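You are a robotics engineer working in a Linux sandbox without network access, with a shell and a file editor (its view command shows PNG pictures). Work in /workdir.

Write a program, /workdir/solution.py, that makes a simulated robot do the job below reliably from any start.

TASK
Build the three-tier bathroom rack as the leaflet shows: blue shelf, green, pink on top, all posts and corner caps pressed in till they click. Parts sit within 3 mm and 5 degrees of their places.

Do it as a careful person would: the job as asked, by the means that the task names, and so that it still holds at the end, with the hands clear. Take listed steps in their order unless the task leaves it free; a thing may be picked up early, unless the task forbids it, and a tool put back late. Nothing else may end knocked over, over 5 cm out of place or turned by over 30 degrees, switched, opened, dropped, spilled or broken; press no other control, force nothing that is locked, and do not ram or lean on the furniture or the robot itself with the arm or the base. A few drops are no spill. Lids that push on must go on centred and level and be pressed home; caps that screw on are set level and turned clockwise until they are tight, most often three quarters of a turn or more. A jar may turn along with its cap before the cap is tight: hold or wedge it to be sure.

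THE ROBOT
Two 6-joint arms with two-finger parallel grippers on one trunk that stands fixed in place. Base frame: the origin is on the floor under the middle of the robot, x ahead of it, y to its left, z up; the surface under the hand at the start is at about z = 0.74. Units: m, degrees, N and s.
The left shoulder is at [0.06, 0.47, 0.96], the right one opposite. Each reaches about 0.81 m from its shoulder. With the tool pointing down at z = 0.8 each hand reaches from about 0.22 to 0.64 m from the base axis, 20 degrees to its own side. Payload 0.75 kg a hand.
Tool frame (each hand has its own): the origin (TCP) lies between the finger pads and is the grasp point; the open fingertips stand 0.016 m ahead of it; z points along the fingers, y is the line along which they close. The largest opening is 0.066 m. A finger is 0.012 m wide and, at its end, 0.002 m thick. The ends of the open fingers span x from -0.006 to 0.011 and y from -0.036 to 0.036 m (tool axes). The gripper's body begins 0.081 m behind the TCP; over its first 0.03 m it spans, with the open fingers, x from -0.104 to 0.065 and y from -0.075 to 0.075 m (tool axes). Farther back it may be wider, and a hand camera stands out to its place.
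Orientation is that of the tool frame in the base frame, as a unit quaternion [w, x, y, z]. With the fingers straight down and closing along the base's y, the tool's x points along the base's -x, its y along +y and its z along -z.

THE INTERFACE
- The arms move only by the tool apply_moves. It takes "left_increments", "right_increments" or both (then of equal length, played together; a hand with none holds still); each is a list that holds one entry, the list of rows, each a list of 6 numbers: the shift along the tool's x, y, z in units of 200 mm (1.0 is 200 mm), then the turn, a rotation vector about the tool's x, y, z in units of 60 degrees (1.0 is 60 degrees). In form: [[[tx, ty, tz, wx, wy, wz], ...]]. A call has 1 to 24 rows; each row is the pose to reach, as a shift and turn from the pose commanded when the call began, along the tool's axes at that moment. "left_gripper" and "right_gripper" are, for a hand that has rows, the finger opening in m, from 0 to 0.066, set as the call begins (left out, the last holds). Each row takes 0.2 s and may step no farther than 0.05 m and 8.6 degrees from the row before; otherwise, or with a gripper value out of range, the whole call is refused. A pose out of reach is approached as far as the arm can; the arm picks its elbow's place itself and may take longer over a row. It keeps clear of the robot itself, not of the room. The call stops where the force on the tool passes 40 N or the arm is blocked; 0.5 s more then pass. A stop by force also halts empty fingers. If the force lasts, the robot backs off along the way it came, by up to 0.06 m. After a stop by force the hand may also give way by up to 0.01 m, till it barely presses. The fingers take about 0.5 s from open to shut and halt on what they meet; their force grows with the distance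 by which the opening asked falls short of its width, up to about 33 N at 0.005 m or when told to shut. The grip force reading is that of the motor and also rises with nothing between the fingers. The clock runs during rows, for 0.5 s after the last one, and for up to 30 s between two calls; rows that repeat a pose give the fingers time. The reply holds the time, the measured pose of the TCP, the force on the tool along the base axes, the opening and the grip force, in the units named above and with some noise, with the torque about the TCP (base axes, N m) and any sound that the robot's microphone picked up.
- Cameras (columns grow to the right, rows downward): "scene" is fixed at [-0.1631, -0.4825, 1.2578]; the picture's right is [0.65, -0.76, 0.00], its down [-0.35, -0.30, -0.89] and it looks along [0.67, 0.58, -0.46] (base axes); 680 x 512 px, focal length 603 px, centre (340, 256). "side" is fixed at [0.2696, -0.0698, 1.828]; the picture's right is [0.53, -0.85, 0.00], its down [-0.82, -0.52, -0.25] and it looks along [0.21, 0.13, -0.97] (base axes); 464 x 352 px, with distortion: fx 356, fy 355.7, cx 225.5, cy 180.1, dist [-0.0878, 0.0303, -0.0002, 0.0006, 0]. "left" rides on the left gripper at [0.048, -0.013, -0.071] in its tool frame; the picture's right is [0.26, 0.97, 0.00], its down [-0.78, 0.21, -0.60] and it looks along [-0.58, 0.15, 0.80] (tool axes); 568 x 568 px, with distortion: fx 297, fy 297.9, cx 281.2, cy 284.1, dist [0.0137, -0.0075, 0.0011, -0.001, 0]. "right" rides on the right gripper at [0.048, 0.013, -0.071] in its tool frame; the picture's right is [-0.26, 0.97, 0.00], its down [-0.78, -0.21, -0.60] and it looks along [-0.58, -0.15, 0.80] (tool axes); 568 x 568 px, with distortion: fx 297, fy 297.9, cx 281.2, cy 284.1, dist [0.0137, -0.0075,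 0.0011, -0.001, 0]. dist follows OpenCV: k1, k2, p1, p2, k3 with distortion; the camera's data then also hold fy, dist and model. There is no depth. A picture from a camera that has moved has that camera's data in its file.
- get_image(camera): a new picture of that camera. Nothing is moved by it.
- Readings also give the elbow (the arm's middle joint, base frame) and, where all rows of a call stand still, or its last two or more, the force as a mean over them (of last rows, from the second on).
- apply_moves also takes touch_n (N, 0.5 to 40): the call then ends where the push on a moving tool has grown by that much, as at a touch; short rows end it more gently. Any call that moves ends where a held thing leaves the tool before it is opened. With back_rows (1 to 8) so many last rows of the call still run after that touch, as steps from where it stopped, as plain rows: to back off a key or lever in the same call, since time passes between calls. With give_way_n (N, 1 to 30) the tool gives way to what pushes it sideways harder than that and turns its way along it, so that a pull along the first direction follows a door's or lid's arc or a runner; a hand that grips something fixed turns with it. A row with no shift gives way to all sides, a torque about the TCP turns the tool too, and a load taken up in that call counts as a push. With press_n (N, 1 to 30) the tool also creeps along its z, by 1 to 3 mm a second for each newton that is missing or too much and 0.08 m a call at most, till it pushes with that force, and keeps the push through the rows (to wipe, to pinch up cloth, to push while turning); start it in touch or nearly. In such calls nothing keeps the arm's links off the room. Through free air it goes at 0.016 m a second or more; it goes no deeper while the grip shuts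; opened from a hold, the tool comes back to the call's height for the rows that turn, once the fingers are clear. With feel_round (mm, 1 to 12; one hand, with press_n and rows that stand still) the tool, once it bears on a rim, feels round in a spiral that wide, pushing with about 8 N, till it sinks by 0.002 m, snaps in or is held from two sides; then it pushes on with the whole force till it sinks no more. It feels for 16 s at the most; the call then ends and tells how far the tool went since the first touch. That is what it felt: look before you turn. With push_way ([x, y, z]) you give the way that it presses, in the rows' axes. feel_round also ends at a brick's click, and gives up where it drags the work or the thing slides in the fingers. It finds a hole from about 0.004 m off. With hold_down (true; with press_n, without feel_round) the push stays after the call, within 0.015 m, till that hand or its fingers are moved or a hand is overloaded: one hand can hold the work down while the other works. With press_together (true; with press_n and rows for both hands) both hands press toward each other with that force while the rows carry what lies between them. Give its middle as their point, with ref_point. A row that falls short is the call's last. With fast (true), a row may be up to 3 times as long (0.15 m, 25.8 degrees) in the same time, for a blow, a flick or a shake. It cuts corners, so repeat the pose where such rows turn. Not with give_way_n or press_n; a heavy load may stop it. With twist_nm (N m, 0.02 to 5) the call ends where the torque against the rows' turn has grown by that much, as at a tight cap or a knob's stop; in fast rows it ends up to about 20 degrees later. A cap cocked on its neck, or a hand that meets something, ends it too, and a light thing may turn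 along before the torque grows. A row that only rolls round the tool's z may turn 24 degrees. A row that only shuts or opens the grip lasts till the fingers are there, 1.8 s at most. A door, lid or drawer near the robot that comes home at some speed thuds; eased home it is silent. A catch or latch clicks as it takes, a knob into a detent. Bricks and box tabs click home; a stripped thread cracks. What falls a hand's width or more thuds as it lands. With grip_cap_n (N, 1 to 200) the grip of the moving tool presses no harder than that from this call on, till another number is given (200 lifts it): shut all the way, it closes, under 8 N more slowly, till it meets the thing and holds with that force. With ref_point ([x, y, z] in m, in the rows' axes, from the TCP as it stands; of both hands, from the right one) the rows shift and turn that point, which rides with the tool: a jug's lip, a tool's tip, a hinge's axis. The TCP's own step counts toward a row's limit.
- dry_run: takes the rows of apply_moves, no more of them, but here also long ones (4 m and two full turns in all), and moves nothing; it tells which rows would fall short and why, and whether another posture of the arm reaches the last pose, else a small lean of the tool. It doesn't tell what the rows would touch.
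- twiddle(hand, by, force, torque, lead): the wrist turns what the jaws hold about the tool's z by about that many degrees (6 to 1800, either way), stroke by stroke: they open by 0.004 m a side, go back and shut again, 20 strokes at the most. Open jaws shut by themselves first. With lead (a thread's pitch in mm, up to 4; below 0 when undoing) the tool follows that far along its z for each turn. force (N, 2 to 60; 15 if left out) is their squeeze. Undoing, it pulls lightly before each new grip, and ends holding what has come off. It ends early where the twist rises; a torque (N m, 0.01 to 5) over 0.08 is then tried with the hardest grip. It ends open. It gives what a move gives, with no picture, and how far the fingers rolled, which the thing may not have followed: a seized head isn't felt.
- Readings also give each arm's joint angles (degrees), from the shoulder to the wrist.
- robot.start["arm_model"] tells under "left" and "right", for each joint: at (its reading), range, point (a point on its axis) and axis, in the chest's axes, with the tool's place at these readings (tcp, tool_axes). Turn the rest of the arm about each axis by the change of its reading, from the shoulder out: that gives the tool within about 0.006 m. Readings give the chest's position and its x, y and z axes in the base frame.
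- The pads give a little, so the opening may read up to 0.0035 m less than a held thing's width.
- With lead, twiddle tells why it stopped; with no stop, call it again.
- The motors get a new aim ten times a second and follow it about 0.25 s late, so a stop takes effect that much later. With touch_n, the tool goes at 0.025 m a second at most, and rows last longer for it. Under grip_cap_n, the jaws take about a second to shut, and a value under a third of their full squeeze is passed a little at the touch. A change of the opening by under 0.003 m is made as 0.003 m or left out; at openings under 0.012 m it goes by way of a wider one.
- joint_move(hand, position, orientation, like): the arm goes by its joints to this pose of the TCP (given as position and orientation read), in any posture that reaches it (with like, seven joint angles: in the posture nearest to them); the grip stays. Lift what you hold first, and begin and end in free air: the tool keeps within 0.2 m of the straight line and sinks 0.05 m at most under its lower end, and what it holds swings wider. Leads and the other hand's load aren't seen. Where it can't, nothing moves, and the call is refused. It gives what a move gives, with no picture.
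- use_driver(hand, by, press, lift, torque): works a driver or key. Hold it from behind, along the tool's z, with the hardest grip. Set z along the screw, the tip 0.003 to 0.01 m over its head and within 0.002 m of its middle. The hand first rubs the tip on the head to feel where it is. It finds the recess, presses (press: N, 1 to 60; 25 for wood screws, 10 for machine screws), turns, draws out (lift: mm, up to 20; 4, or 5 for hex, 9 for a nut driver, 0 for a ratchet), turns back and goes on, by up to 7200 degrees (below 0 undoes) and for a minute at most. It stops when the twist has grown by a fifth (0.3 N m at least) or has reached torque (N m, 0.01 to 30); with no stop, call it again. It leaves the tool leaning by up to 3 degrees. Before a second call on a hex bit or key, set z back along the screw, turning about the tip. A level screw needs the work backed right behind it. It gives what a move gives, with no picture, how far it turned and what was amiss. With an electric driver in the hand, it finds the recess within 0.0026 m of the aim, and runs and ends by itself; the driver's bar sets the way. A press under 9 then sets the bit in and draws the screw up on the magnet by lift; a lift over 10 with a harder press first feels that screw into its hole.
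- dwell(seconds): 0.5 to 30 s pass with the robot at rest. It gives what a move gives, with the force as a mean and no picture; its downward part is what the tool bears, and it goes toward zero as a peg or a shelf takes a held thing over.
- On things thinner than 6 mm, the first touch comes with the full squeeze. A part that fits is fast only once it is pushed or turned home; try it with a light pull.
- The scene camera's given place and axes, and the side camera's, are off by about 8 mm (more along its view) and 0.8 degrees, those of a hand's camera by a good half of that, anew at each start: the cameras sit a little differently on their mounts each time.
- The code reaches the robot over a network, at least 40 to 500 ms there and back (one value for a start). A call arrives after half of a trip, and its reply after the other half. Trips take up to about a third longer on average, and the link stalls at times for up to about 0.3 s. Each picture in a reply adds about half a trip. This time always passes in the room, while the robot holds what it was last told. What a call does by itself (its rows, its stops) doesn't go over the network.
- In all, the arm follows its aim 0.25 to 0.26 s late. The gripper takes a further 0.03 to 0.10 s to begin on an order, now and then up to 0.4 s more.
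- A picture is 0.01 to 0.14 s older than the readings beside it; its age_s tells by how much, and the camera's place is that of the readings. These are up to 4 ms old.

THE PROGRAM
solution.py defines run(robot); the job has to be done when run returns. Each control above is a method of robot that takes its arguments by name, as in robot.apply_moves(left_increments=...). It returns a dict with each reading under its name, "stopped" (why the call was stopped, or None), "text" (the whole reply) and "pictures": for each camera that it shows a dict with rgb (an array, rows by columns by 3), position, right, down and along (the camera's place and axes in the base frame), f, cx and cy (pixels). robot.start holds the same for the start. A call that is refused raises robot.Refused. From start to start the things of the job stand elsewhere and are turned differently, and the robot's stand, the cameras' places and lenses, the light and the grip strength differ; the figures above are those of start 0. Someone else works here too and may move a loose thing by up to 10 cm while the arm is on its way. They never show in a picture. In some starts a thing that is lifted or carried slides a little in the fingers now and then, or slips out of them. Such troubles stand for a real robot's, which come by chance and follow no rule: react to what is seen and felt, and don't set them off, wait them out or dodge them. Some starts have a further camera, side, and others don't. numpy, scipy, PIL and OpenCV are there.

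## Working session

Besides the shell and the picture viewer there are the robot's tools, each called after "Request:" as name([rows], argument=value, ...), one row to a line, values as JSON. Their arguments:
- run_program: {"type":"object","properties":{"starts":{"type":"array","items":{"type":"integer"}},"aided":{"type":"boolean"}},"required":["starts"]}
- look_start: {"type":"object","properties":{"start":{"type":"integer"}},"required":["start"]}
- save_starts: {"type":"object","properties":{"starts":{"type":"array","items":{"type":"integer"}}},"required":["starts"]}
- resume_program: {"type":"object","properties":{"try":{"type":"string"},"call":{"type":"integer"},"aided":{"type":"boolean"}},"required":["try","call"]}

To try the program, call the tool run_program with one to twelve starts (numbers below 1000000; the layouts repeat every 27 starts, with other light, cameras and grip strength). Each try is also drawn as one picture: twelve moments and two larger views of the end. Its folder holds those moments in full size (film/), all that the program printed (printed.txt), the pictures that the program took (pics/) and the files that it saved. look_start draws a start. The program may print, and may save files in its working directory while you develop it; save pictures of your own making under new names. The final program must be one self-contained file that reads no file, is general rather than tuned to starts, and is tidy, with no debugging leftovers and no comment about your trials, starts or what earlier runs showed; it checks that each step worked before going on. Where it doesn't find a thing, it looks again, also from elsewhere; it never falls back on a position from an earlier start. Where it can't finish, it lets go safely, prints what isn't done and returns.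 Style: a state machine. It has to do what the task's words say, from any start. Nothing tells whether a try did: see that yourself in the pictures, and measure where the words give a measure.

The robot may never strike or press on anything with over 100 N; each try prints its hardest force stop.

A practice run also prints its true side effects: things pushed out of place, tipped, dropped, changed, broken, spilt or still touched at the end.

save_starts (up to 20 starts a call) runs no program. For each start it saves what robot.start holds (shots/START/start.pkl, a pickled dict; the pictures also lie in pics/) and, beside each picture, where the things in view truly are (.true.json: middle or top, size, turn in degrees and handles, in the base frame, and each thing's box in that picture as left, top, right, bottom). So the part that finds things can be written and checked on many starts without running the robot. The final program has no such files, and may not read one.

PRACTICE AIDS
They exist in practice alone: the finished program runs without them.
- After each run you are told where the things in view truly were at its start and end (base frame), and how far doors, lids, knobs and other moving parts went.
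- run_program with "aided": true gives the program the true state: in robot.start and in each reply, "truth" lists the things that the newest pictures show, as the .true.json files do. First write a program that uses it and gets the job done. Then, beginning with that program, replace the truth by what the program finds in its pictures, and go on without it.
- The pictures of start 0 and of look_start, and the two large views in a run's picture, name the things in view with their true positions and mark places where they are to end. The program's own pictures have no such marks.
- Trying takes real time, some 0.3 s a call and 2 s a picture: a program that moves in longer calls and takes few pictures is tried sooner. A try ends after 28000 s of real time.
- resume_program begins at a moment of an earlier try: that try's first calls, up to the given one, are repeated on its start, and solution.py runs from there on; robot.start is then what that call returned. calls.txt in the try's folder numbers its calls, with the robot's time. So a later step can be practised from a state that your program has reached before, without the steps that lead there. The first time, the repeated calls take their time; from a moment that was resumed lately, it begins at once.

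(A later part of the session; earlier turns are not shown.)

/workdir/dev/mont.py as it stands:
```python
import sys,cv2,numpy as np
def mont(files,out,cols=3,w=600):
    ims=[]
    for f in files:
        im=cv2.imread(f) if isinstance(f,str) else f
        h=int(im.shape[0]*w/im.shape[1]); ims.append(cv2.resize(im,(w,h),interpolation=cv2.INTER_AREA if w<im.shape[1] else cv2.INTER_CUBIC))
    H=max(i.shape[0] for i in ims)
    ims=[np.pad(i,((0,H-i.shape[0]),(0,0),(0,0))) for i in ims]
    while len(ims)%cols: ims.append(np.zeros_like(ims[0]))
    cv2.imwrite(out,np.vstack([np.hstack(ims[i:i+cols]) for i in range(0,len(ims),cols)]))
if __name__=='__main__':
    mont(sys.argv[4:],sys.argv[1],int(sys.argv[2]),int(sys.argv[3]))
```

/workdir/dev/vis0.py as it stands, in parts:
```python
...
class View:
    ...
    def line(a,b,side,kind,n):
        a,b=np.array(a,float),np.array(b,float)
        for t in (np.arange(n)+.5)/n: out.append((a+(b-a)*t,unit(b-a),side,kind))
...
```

View /workdir/v/a.png

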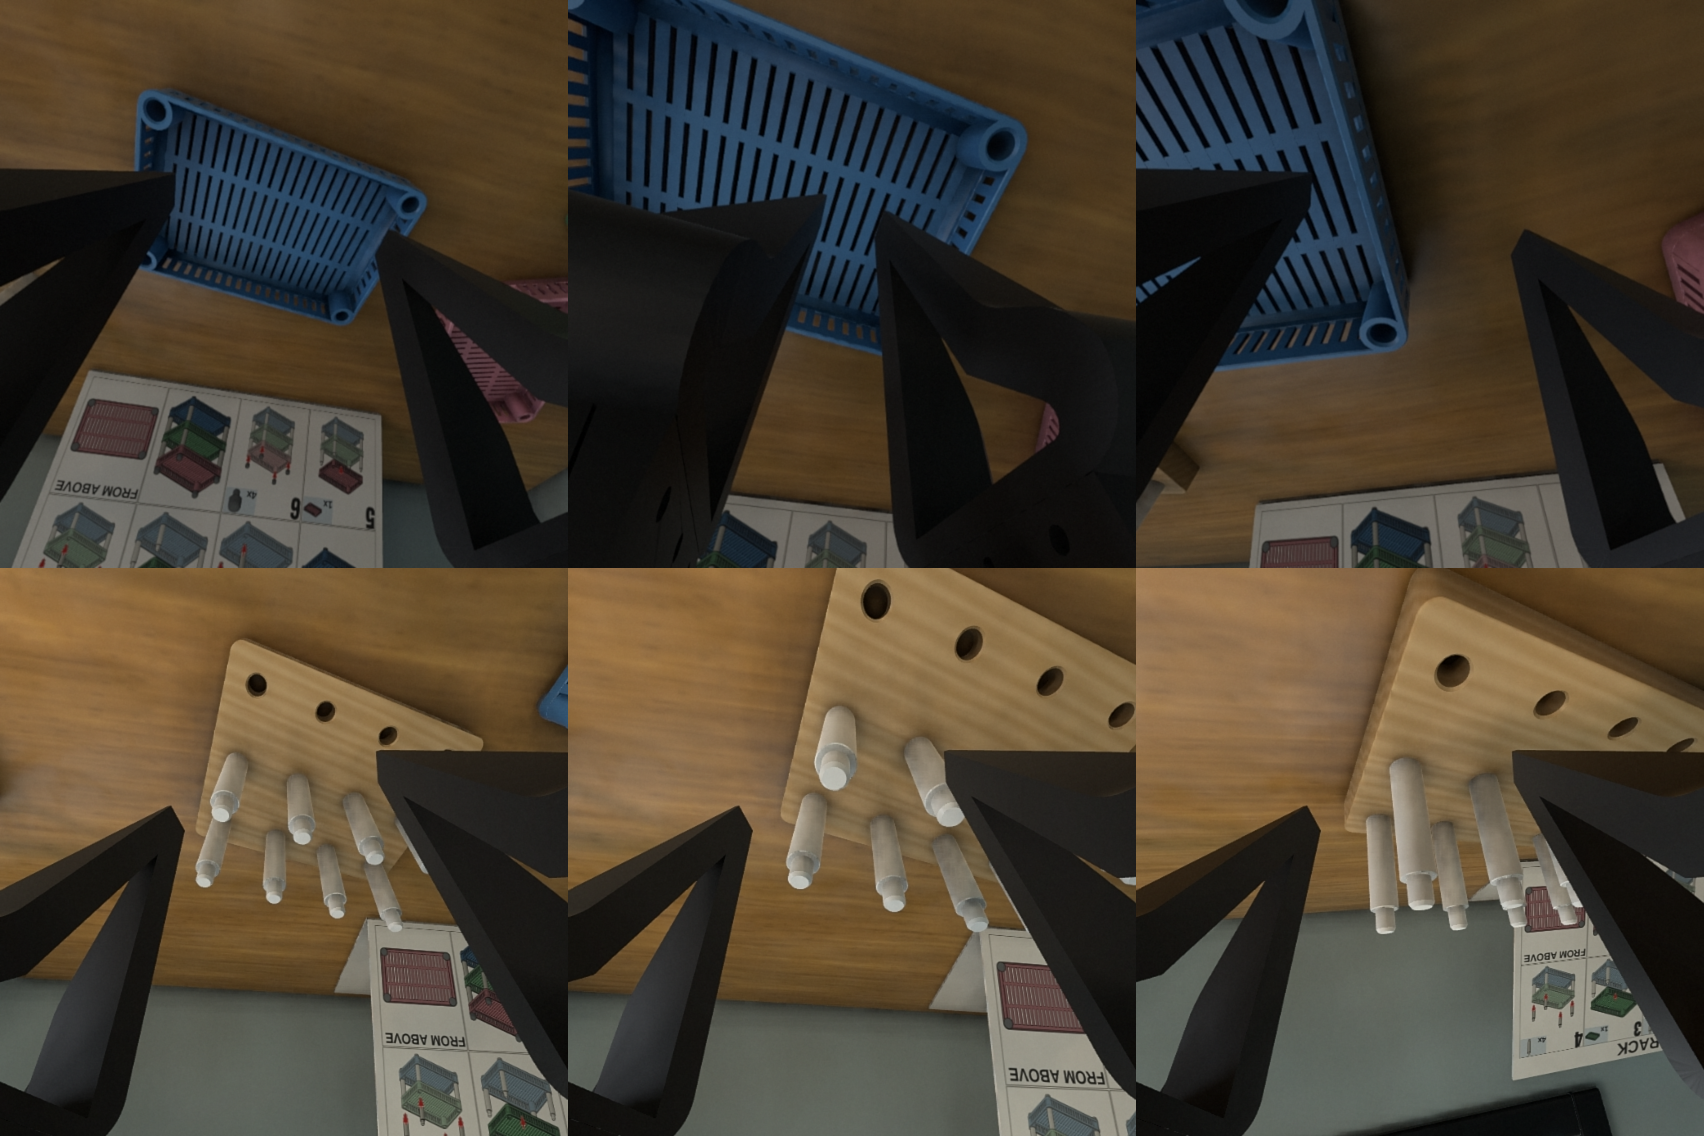

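View /workdir/v/b.png

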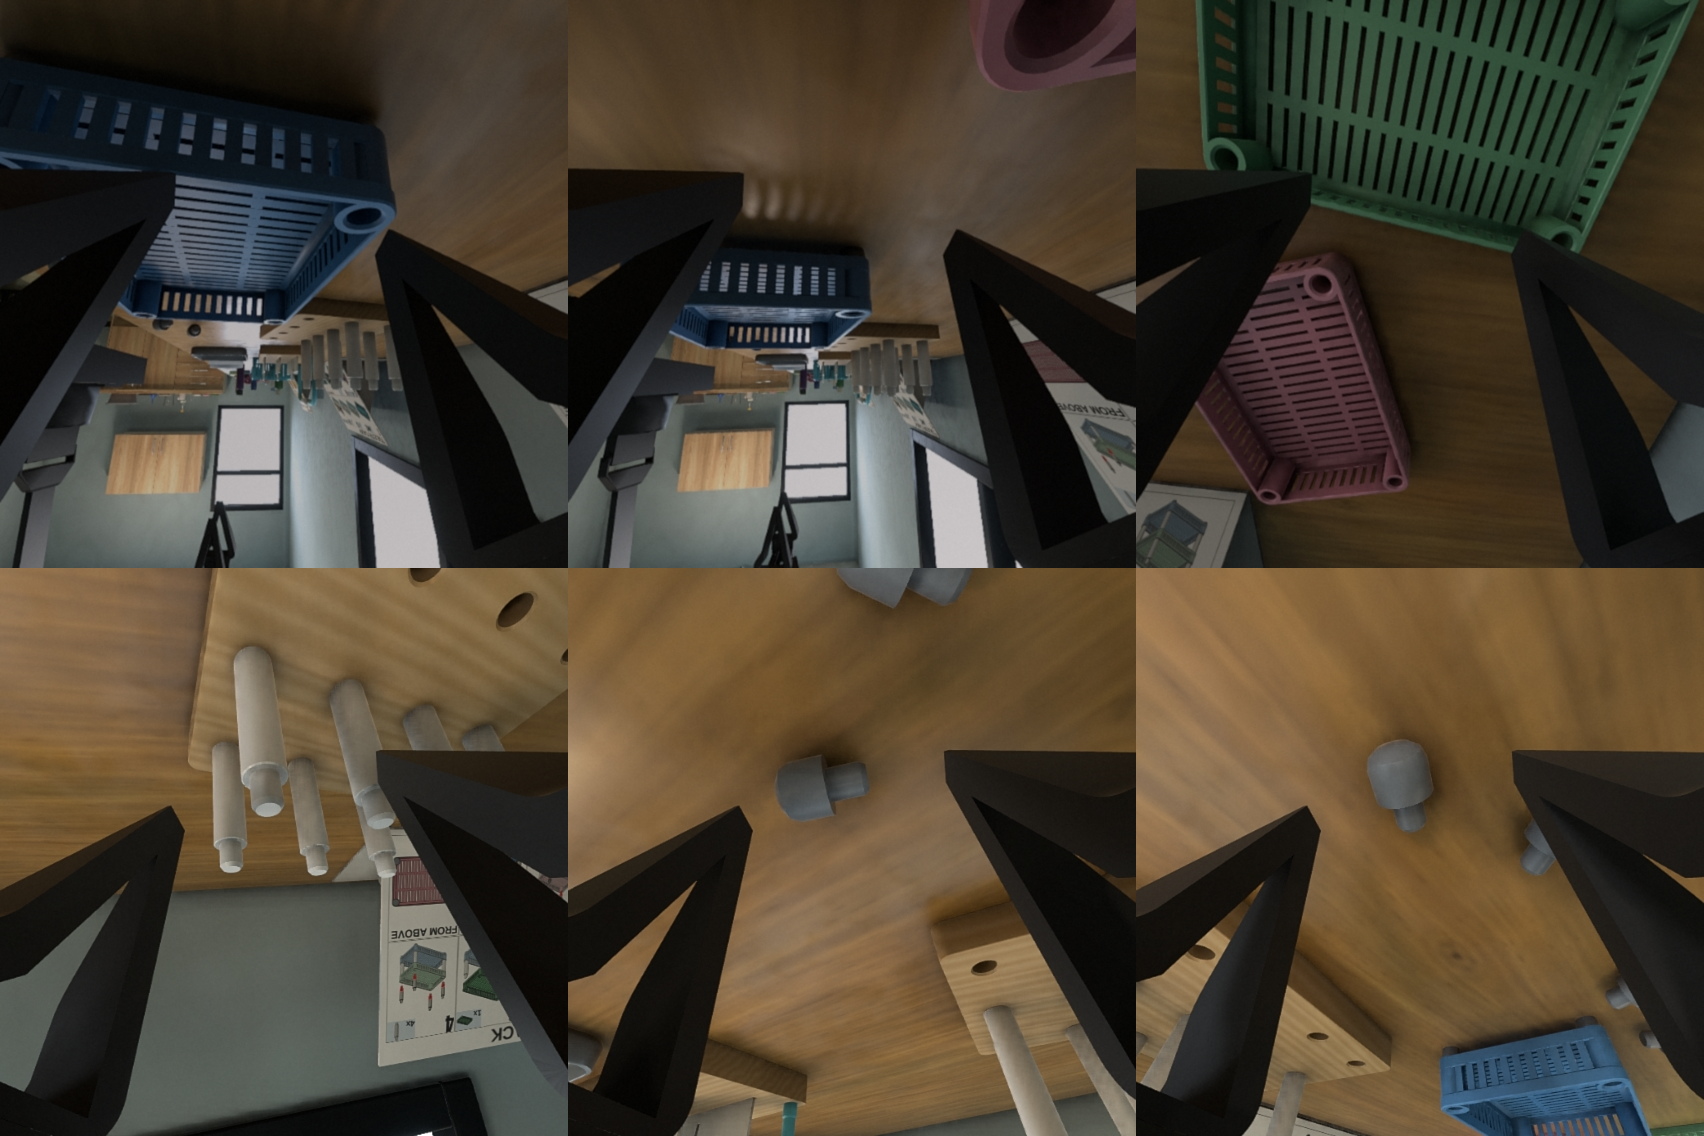

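```bash
cd /workdir; sed -n 1,48p runs/007_start26/printed.txt | cut -c1-220; python3 - <<'E'
import pickle
s=pickle.load(open('shots/0/start.pkl','rb'))
print(s['arm_model']['left'])
E
python3 dev/mont.py v/a.png 6 300 shots/{0,1,2,3,4,5,6,7,8,9,10,11,12,13,14,15,16,17}/pics/*left.png
```

```text
{'stopped': None, 'text': 'left hand would fall short: row 2 (row 2: joint 5 at its end (1 is at the shoulder); short by 0.271 m and 0.0 degrees; no clear posture reaches the last pose from here)', 'left hand would fall 
1  left t 2.2 p [0.3991 0.1984 0.9063] q [38.52 19.32 93.69  0.4  66.19  0.11] c-q [-0.07  0.95 -0.17 -0.4   0.07 -0.16] F [ 2.3 -1.6  4.9] w 0.0659  
2 id left t 3.4 p [0.4025 0.1994 0.9095] q [38.51 19.34 93.   -0.48 66.69  0.79] c-q [ 0.07  0.01 -0.95 -0.48  0.31  0.15] F [-5.6  5.  -4.2] w 0.0659  
3 id left t 4.2 p [0.3973 0.1967 0.9013] q [38.45 20.39 93.07  1.31 66.98 -1.5 ] c-q [ 0.11  0.8   0.59 -0.44  0.03  0.26] F [ 1.4 -0.8  2. ] w 0.0659  
4 id left t 5.4 p [0.3961 0.2027 0.9021] q [38.5  19.8  93.83  0.   67.22 -0.51] c-q [ 0.31 -1.4   0.42 -0.64 -0.1   0.56] F [10.9 -6.7 -1.7] w 0.0659  
5 id left t 6.1 p [0.4028 0.2    0.9072] q [38.23 19.8  92.77 -0.01 66.98 -0.12] c-q [ 0.02  0.16 -0.76 -0.74 -0.32  0.42] F [-6.1  4.2 -2.8] w 0.0659  
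6 id left t 7.3 p [0.3914 0.2031 0.8972] q [38.38 19.78 94.91  1.1  66.62 -0.01] c-q [ 0.19  0.02  0.2  -0.13  0.07  0.31] F [ 5.7 -4.1  1.5] w 0.0659  
7 id left t 8.1 p [0.3999 0.1969 0.9058] q [38.37 19.79 93.08  0.99 66.59 -0.7 ] c-q [ 0.27  0.03 -0.72 -0.54 -0.28  0.19] F [-4.7  4.7 -1.2] w 0.0659  
8 id left t 9.2 p [0.3924 0.2049 0.8904] q [38.41 20.77 94.79  0.39 66.6  -0.81] c-q [ 0.03  1.06  0.12 -0.67 -0.18  0.33] F [ 2.9 -1.8  5. ] w 0.0659  
9 id left t 10.0 p [0.3974 0.1983 0.8956] q [38.48 20.76 93.69  0.89 66.11 -0.  ] c-q [ 0.07 -1.14 -0.51 -0.1  -0.52  0.24] F [-2.1  2.7 -3.8] w 0.0659  
10 id left t 11.2 p [0.3957 0.2057 0.8928] q [38.21 20.9  94.07  0.02 67.18 -1.1 ] c-q [-0.17  0.7   0.37 -0.54 -0.03 -0.01] F [ 1.9 -2.   2.4] w 0.0659  
11 id left t 12.0 p [0.3978 0.2002 0.8978] q [38.26 20.29 93.97  0.88 66.09 -1.11] c-q [ 0.03 -1.41 -0.6  -0.28 -0.48 -0.02] F [ 0.7  0.  -3.8] w 0.0659  
12 id left t 13.1 p [0.4033 0.1957 0.9044] q [38.36 20.17 92.8   0.67 65.91 -0.  ] c-q [-0.   -1.1  -0.59 -0.51 -0.14  0.36] F [-1.1  0.8 -4.6] w 0.0659  
13 id left t 13.9 p [0.4028 0.1999 0.8965] q [38.23 21.23 92.72  0.01 66.6   0.49] c-q [-0.07  0.81  0.37 -0.8  -0.03  0.48] F [-1.3  0.7  2.1] w 0.0659  
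14 id left t 15.1 p [0.4012 0.1998 0.8945] q [38.38 21.39 92.9   0.   66.6   1.  ] c-q [ 0.01  0.7   0.62 -0.15 -0.06  0.14] F [ 2.  -0.2  3. ] w 0.0659  
15 id left t 15.9 p [0.3964 0.1994 0.8919] q [38.7  21.38 93.47  0.27 66.69  0.58] c-q [ 0.2  -1.27  0.87 -0.27 -0.37  0.05] F [ 8.  -5.9 -1. ] w 0.0659  
16 id left t 17.0 p [0.3968 0.197  0.8901] q [38.43 21.37 93.88  1.4  65.5   0.39] c-q [-0.07 -0.16  0.32 -0.53 -0.17  0.1 ] F [ 3.9 -3.5  1.3] w 0.0659  
17 id left t 17.8 p [0.3977 0.1943 0.8962] q [38.69 21.49 92.39  1.3  67.2   0.7 ] c-q [ 0.19  0.65 -0.42 -0.57  0.21  0.35] F [-10.    6.7  -1.6] w 0.0659  
18  left t 18.8 p [0.3877 0.2012 0.8865] q [38.8  21.72 94.14  1.29 67.73  0.8 ] c-q [ 0.15  0.55  0.99 -0.29 -0.27  0.35] F [ 1.6 -0.3  2.1] w 0.0659  
18 dwell left t 21.4 p [0.3869 0.2015 0.8855] q [38.83 21.78 94.26  1.29 67.77  0.79] c-q [ 0.13  0.49  0.86 -0.29 -0.32  0.35] F [ 0.1 -0.5  3.1] w 0.0659  
18 dwell left t 23.9 p [0.3862 0.2018 0.8846] q [38.84 21.84 94.34  1.31 67.79  0.8 ] c-q [ 0.11  0.43  0.79 -0.3  -0.34  0.35] F [ 0.2 -0.8  2.6] w 0.0659  
18 dwell left t 26.5 p [0.3859 0.2019 0.8843] q [38.88 21.88 94.38  1.3  67.8   0.8 ] c-q [ 0.07  0.39  0.74 -0.3  -0.35  0.35] F [-1.1  1.1  1.8] w 0.0659  
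18 dwell left t 29.0 p [0.3856 0.202  0.8839] q [38.89 21.91 94.41  1.3  67.82  0.8 ] c-q [ 0.06  0.36  0.71 -0.29 -0.37  0.34] F [-0.4  0.9  0.9] w 0.0659  
19  left t 31.2 p [0.3226 0.3966 0.9972] q [ 14.91 -14.72 117.91   1.    77.03  -0.51] c-q [ 0.16 -0.9   0.27 -0.99  0.46  0.45] F [ 7.9 -3.3  0.8] w 0.0659  
20 id left t 32.4 p [0.3171 0.3984 0.9903] q [ 14.49 -14.42 119.01   1.48  77.23  -1.1 ] c-q [ 0.23  0.69  0.41 -0.83  0.21  0.4 ] F [0.2 1.2 2.5] w 0.0659  
21 id left t 33.3 p [0.3209 0.3977 0.9941] q [ 14.8  -14.39 118.19   0.93  77.29   0.32] c-q [ 0.56  0.47 -0.77 -0.85  0.07  0.66] F [-5.3  1.7 -3.7] w 0.0659  
22 id left t 34.4 p [0.3198 0.4031 0.9931] q [ 14.41 -14.39 118.4    0.02  77.7   -1.3 ] c-q [ 0.19 -0.3   0.14 -0.96  0.32  0.08] F [ 6.2 -2.3  1.4] w 0.0659  
23 id left t 35.2 p [0.3148 0.4035 0.9902] q [ 14.58 -14.65 119.21   0.08  77.98  -1.9 ] c-q [ 0.74 -0.91  0.33 -0.94  0.33  0.81] F [ 9.1 -1.4  1.5] w 0.0659  
24 id left t 36.4 p [0.3158 0.4004 0.9917] q [ 14.62 -15.09 119.33   0.8   77.21  -1.21] c-q [ 0.29 -0.81  0.34 -0.67 -0.3   0.53] F [ 9.5 -3.5  1.9] w 0.0659  
25 id left t 37.2 p [0.3212 0.3992 1.0025] q [ 14.63 -15.87 117.91   0.72  77.4   -1.2 ] c-q [ 0.83 -0.84 -0.94 -1.14  0.3   1.28] F [ 0.1  0.5 -5.5] w 0.0659  
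26 id left t 38.3 p [0.3201 0.3995 1.0035] q [ 14.71 -15.98 117.8    0.61  77.87  -0.5 ] c-q [ 0.66  0.6  -0.3  -0.78  0.39  0.75] F [-2.1  0.7 -0.9] w 0.0659  
27 id left t 39.2 p [0.3181 0.3986 1.003 ] q [ 14.72 -15.98 117.91   1.    78.2   -1.4 ] c-q [ 0.81 -0.16  0.43 -0.81  0.13  0.49] F [ 6.1 -1.8  2.1] w 0.0659  
28 id left t 40.4 p [0.3245 0.3969 1.0005] q [ 14.68 -14.52 117.08   1.09  77.7   -0.1 ] c-q [ 0.29  0.54 -0.37 -0.44 -0.41  0.83] F [-7.7  1.9 -2.4] w 0.0659  
29 id left t 41.1 p [0.3264 0.3994 1.0023] q [ 13.96 -14.91 117.08   1.28  77.29  -0.4 ] c-q [ 0.61 -1.25 -0.26 -0.98 -0.34  0.83] F [ 3.3 -1.9 -2.7] w 0.0659  
30 id left t 42.3 p [0.3183 0.4013 0.998 ] q [ 14.78 -16.   118.91   0.19  77.    -0.8 ] c-q [ 0.73 -1.11  0.43 -1.06  0.2   0.58] F [ 9.1 -2.3  1.8] w 0.0659  
31 id left t 43.1 p [0.3189 0.4006 0.9908] q [ 14.71 -14.48 118.93   0.4   77.01  -0.31] c-q [ 0.34  0.77  0.13 -0.78 -0.07  1.13] F [-2.9  0.7  0.5] w 0.0659  
32 id left t 44.3 p [0.32   0.3955 0.9939] q [ 14.78 -14.67 118.49   1.7   76.97  -1.4 ] c-q [ 0.66 -0.91 -0.81 -0.7   0.09  0.58] F [ 0.6 -0.7 -4.8] w 0.0659  
33 id left t 45.2 p [0.3139 0.3958 0.9918] q [ 15.08 -14.7  118.97   1.67  77.98  -0.01] c-q [ 0.36  0.33 -0.26 -0.75  0.53  0.55] F [ 4.7 -1.4  1. ] w 0.0659  
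34 id left t 46.4 p [0.3182 0.3962 1.0018] q [ 15.01 -15.74 117.91   1.29  78.07  -1.3 ] c-q [ 0.42 -0.89 -0.89 -0.95 -0.06  0.44] F [-0.8 -0.8 -5.5] w 0.0659  
35 id left t 47.2 p [0.3223 0.3975 0.9964] q [ 14.67 -14.81 118.15   1.1   76.89  -0.88] c-q [ 0.29  0.83  0.22 -0.94 -0.13  0.89] F [ 1.3 -1.4  4.8] w 0.0659  
36  left t 48.2 p [0.3095 0.3954 0.9871] q [ 15.38 -14.38 119.62   1.7   78.29   0.71] c-q [ 0.19  0.76  0.15 -0.69  0.4   0.43] F [0.8 1.  3.7] w 0.0659  
36 dwell left t 50.7 p [0.3086 0.3955 0.9868] q [ 15.39 -14.32 119.67   1.71  78.48   0.72] c-q [ 0.18  0.71  0.1  -0.71  0.21  0.43] F [ 0.1 -0.1  2.8] w 0.0659  
36 dwell left t 53.3 p [0.3082 0.3956 0.9863] q [ 15.39 -14.31 119.77   1.72  78.49   0.72] c-q [ 0.18  0.69  0.   -0.71  0.2   0.43] F [-0.5  0.5  1.8] w 0.0659  
36 dwell left t 55.9 p [0.3078 0.3957 0.9856] q [ 15.37 -14.26 119.84   1.77  78.5    0.71] c-q [ 0.2   0.64 -0.07 -0.76  0.19  0.43] F [-0.3  1.1  1.2] w 0.0659  
36 dwell left t 58.4 p [0.3075 0.3958 0.9853] q [ 15.37 -14.21 119.89   1.77  78.51   0.71] c-q [ 0.2   0.6  -0.12 -0.77  0.18  0.43] F [-0.8 -0.2  1. ] w 0.0659  
37  left t 61.2 p [0.4978 0.1015 0.9001] q [39.92 34.34 72.21  0.6  54.09 -0.01] c-q [ 0.14  0.2  -0.18 -0.59 -0.62 -0.05] F [-10.6   9.1   0.1] w 0.0659  
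38 id left t 62.4 p [0.4978 0.1009 0.8943] q [39.91 34.38 73.48  0.81 52.09  0.3 ] c-q [ 0.17 -1.48  0.09 -0.66  0.2   0.3 ] F [11.5 -8.2  0.4] w 0.0659  
39 id left t 63.2 p [0.4978 0.0984 0.9002] q [40.32 34.38 72.27  0.01 53.38 -0.79] c-q [ 0.22  0.52 -0.82 -0.63  0.51  0.01] F [-10.4   9.4  -1.2] w 0.0659  
{'at': [54.02, 27.08, 0.0, 66.62, 0.0, 87.2, 53.88], 'range': [[-175.0, 175.0], [-104.0, 70.0], [0.0, 0.0], [2.0, 178.0], [-175.0, 175.0], [-105.0, 126.0], [-175.0, 175.0]], 'point': [[0.06, 0.47, -0.048], [0.06, 0.47, 0.0], [0.06, 0.47, 0.0], [0.1714, 0.3166, 0.24], [0.2886, 0.155, 0.2271], [0.3473, 0.0743, 0.2206], [0.3463, 0.0756, 0.1159]], 'axis': [[0.0, 0.0, -1.0], [0.8093, 0.5875, 0.0], [0.0, 0.0, 0.0], [0.8093, 0.5875, 0.0], [-0.5862, 0.8076, 0.0646], [0.8093, 0.5875, 0.0], [0.0092, -0.0127, 0.9999]], 'slides': [False, False, False, False, False, False, False], 'tcp': [0.3455, 0.0768, 0.0209], 'tool_axes': [[-1.0, 0.0016, 0.0084], [0.0017, 0.9999, 0.0127], [-0.0084, 0.0127, -0.9999]]}
```

View /workdir/v/a.png

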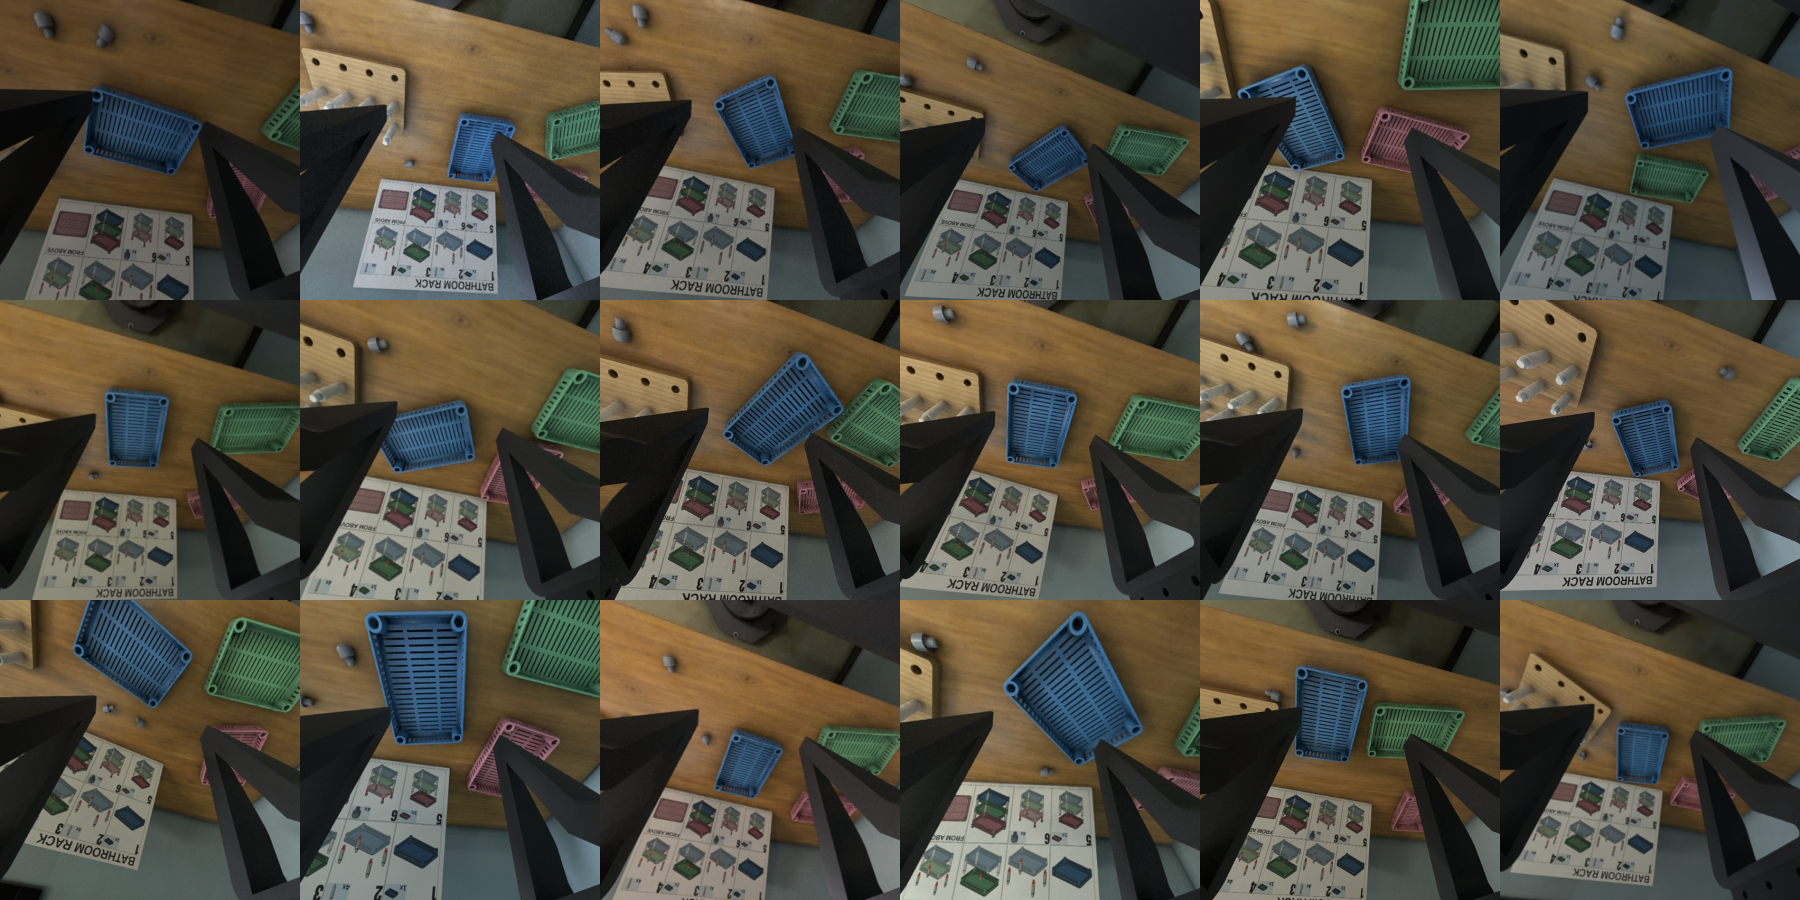

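```bash
cd /workdir; cat dev/summ.py; cat > dev/lay.py <<'E'
import json,glob,numpy as np,cv2
def truth(s):
    d={}
    for f in glob.glob(f'/workdir/shots/{s}/pics/*.true.json'):
        j=json.load(open(f));j=j if isinstance(j,list) else j.get('things',j)
        for t in j: d[(t['name'],tuple(t['centre']))]=t
    return list(d.values())
S=330
def px(p): return (int((0.85-p[1])*S),int((0.85-p[0])*S))
def rect(c,sx,sy,yaw):
    a=np.radians(yaw);u=np.array([np.cos(a),np.sin(a)]);v=np.array([-u[1],u[0]])
    return np.array([px(np.array(c[:2])+i*u*sx/2+j*v*sy/2) for i,j in((1,1),(1,-1),(-1,-1),(-1,1))])
def plot(s):
    im=np.full((int(.65*S),int(1.3*S),3),235,np.uint8)
    for sh in(.47,-.47):
        for r in(.52,.59):cv2.circle(im,px((.06,sh)),int(r*S),(170,170,170),1)
    cv2.line(im,px((.26,1)),px((.26,-1)),(0,0,0),1)
    for t in sorted(truth(s),key=lambda t:t['name']):
        n=t['name'];c=t['centre']
        col={'blue shelf':(200,100,0),'green shelf':(0,160,0),'pink shelf':(160,90,220),'post stand':(90,170,210)}.get(n)
        if col:cv2.fillPoly(im,[rect(c,*t['size'][:2],t['yaw'])],col)
        elif n=='rack post':cv2.circle(im,px(c),3,(0,0,0),-1)
        elif n=='corner cap':cv2.circle(im,px(c),4,(0,0,255),-1)
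    cv2.putText(im,str(s),(3,15),0,.5,(0,0,0));return im
if __name__=='__main__':
    import sys;sys.path.insert(0,'dev');from mont import mont
    mont([plot(s) for s in range(27)],'v/a.png',4,int(1.3*S))
E
python3 dev/lay.py
```

```text
import json,pickle,glob
for s in range(27):
    th={}
    st=pickle.load(open(f'shots/{s}/start.pkl','rb')); st.update(st['pictures'])
    allt=[]
    for f in sorted(glob.glob(f'shots/{s}/pics/*.true.json')):
        for t in json.load(open(f))['things']:
            key=(t['name'],tuple(t['centre']))
            if key not in th: th[key]=t
    print('==',s,[k for k in st if k in('scene','side','left','right')], 'scene',st['scene']['position'],st['scene']['rgb'].shape,st['scene']['f'],'L',st['left_position'],'R',st['right_position'], 'chest',st['chest position'], st['left']['rgb'].shape, st['left']['f'])
    n=0
    for (nm,c),t in sorted(th.items()):
        if nm=='rack post':
            n+=1
            if n>1: continue
        print('   ',nm,c,t['size'],t['yaw'],t['tilt'],t['foot_top_z'])
    print('    posts',n)
```

View /workdir/v/a.png

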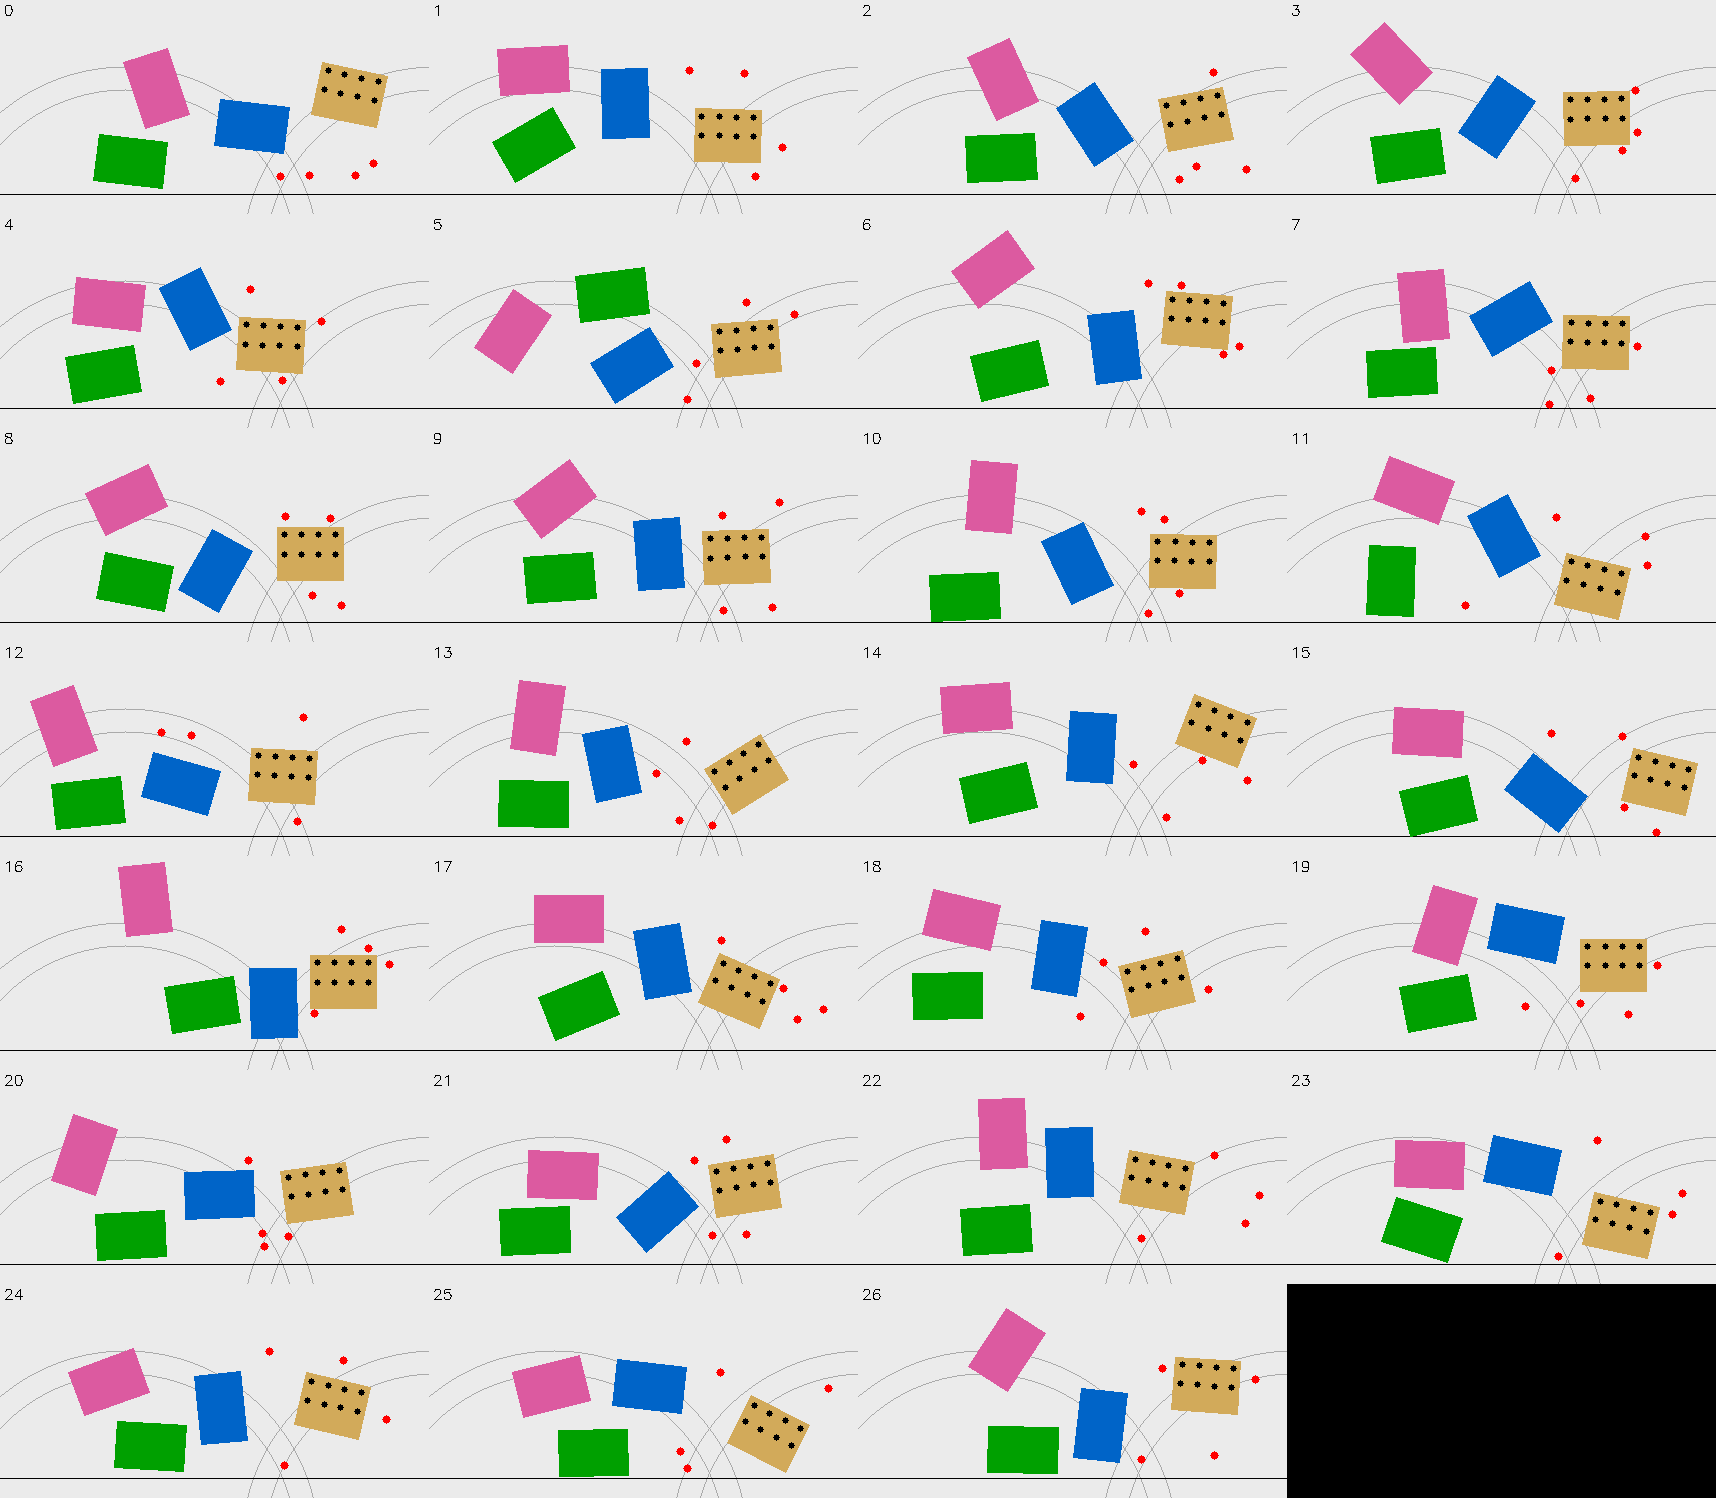

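```bash
cd /workdir; cat > dev/fing.py <<'E'
import sys,pickle;sys.path.insert(0,'dev')
from vis0 import *
from mont import mont
L=pickle.load(open('runs/005_start0/log.pkl','rb'))
ims=[]
for i,r in enumerate(L):
    if r.get('pictures') and i>0: print(i,list(r['pictures']),r.get('w'),[ (k,v) for k,v in L[i-1].items() if 'grip_width' in k])
E
python3 dev/fing.py
```

```text
2 ['left'] None [('left_grip_width', 0.066), ('right_grip_width', 0.066)]
4 ['left'] None [('left_grip_width', 0.066), ('right_grip_width', 0.066)]
6 ['left'] None [('left_grip_width', 0.0), ('right_grip_width', 0.066)]
8 ['left'] None [('left_grip_width', 0.0182), ('right_grip_width', 0.066)]
10 ['left'] None [('left_grip_width', 0.035), ('right_grip_width', 0.066)]
12 ['left'] None [('left_grip_width', 0.066), ('right_grip_width', 0.066)]
14 ['left'] None [('left_grip_width', 0.066), ('right_grip_width', 0.066)]
16 ['left'] None [('left_grip_width', 0.066), ('right_grip_width', 0.066)]
18 ['left'] None [('left_grip_width', 0.066), ('right_grip_width', 0.066)]
21 ['left'] None [('left_grip_width', 0.066), ('right_grip_width', 0.066)]
23 ['left'] None [('left_grip_width', 0.066), ('right_grip_width', 0.066)]
25 ['left'] None [('left_grip_width', 0.066), ('right_grip_width', 0.066)]
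27 ['right'] None [('left_grip_width', 0.066), ('right_grip_width', 0.066)]
29 ['right'] None [('left_grip_width', 0.066), ('right_grip_width', 0.066)]
31 ['right'] None [('left_grip_width', 0.066), ('right_grip_width', 0.066)]
33 ['right'] None [('left_grip_width', 0.066), ('right_grip_width', 0.066)]
36 ['right'] None [('left_grip_width', 0.066), ('right_grip_width', 0.066)]
38 ['right'] None [('left_grip_width', 0.066), ('right_grip_width', 0.066)]
```

```bash
cd /workdir; cat > dev/fing.py <<'E'
import sys,pickle;sys.path.insert(0,'dev')
from vis0 import *
from mont import mont
L=pickle.load(open('runs/005_start0/log.pkl','rb'))
ims=[]
for i in (6,8,10,4,27,38):
    p=list(L[i]['pictures'].values())[0]
    im=(255*(p['rgb'][...,::-1]/255.)**.5).astype(np.uint8).copy()
    for k in range(0,568,50):
        cv2.line(im,(k,0),(k,8),(0,255,255));cv2.line(im,(0,k),(8,k),(0,255,255));cv2.putText(im,str(k),(k,18),0,.33,(0,255,255));cv2.putText(im,str(k),(10,k+4),0,.33,(0,255,255))
    ims.append(im)
mont(ims,'v/a.png',3,568)
E
python3 dev/fing.py
```

```text
(no output)
```

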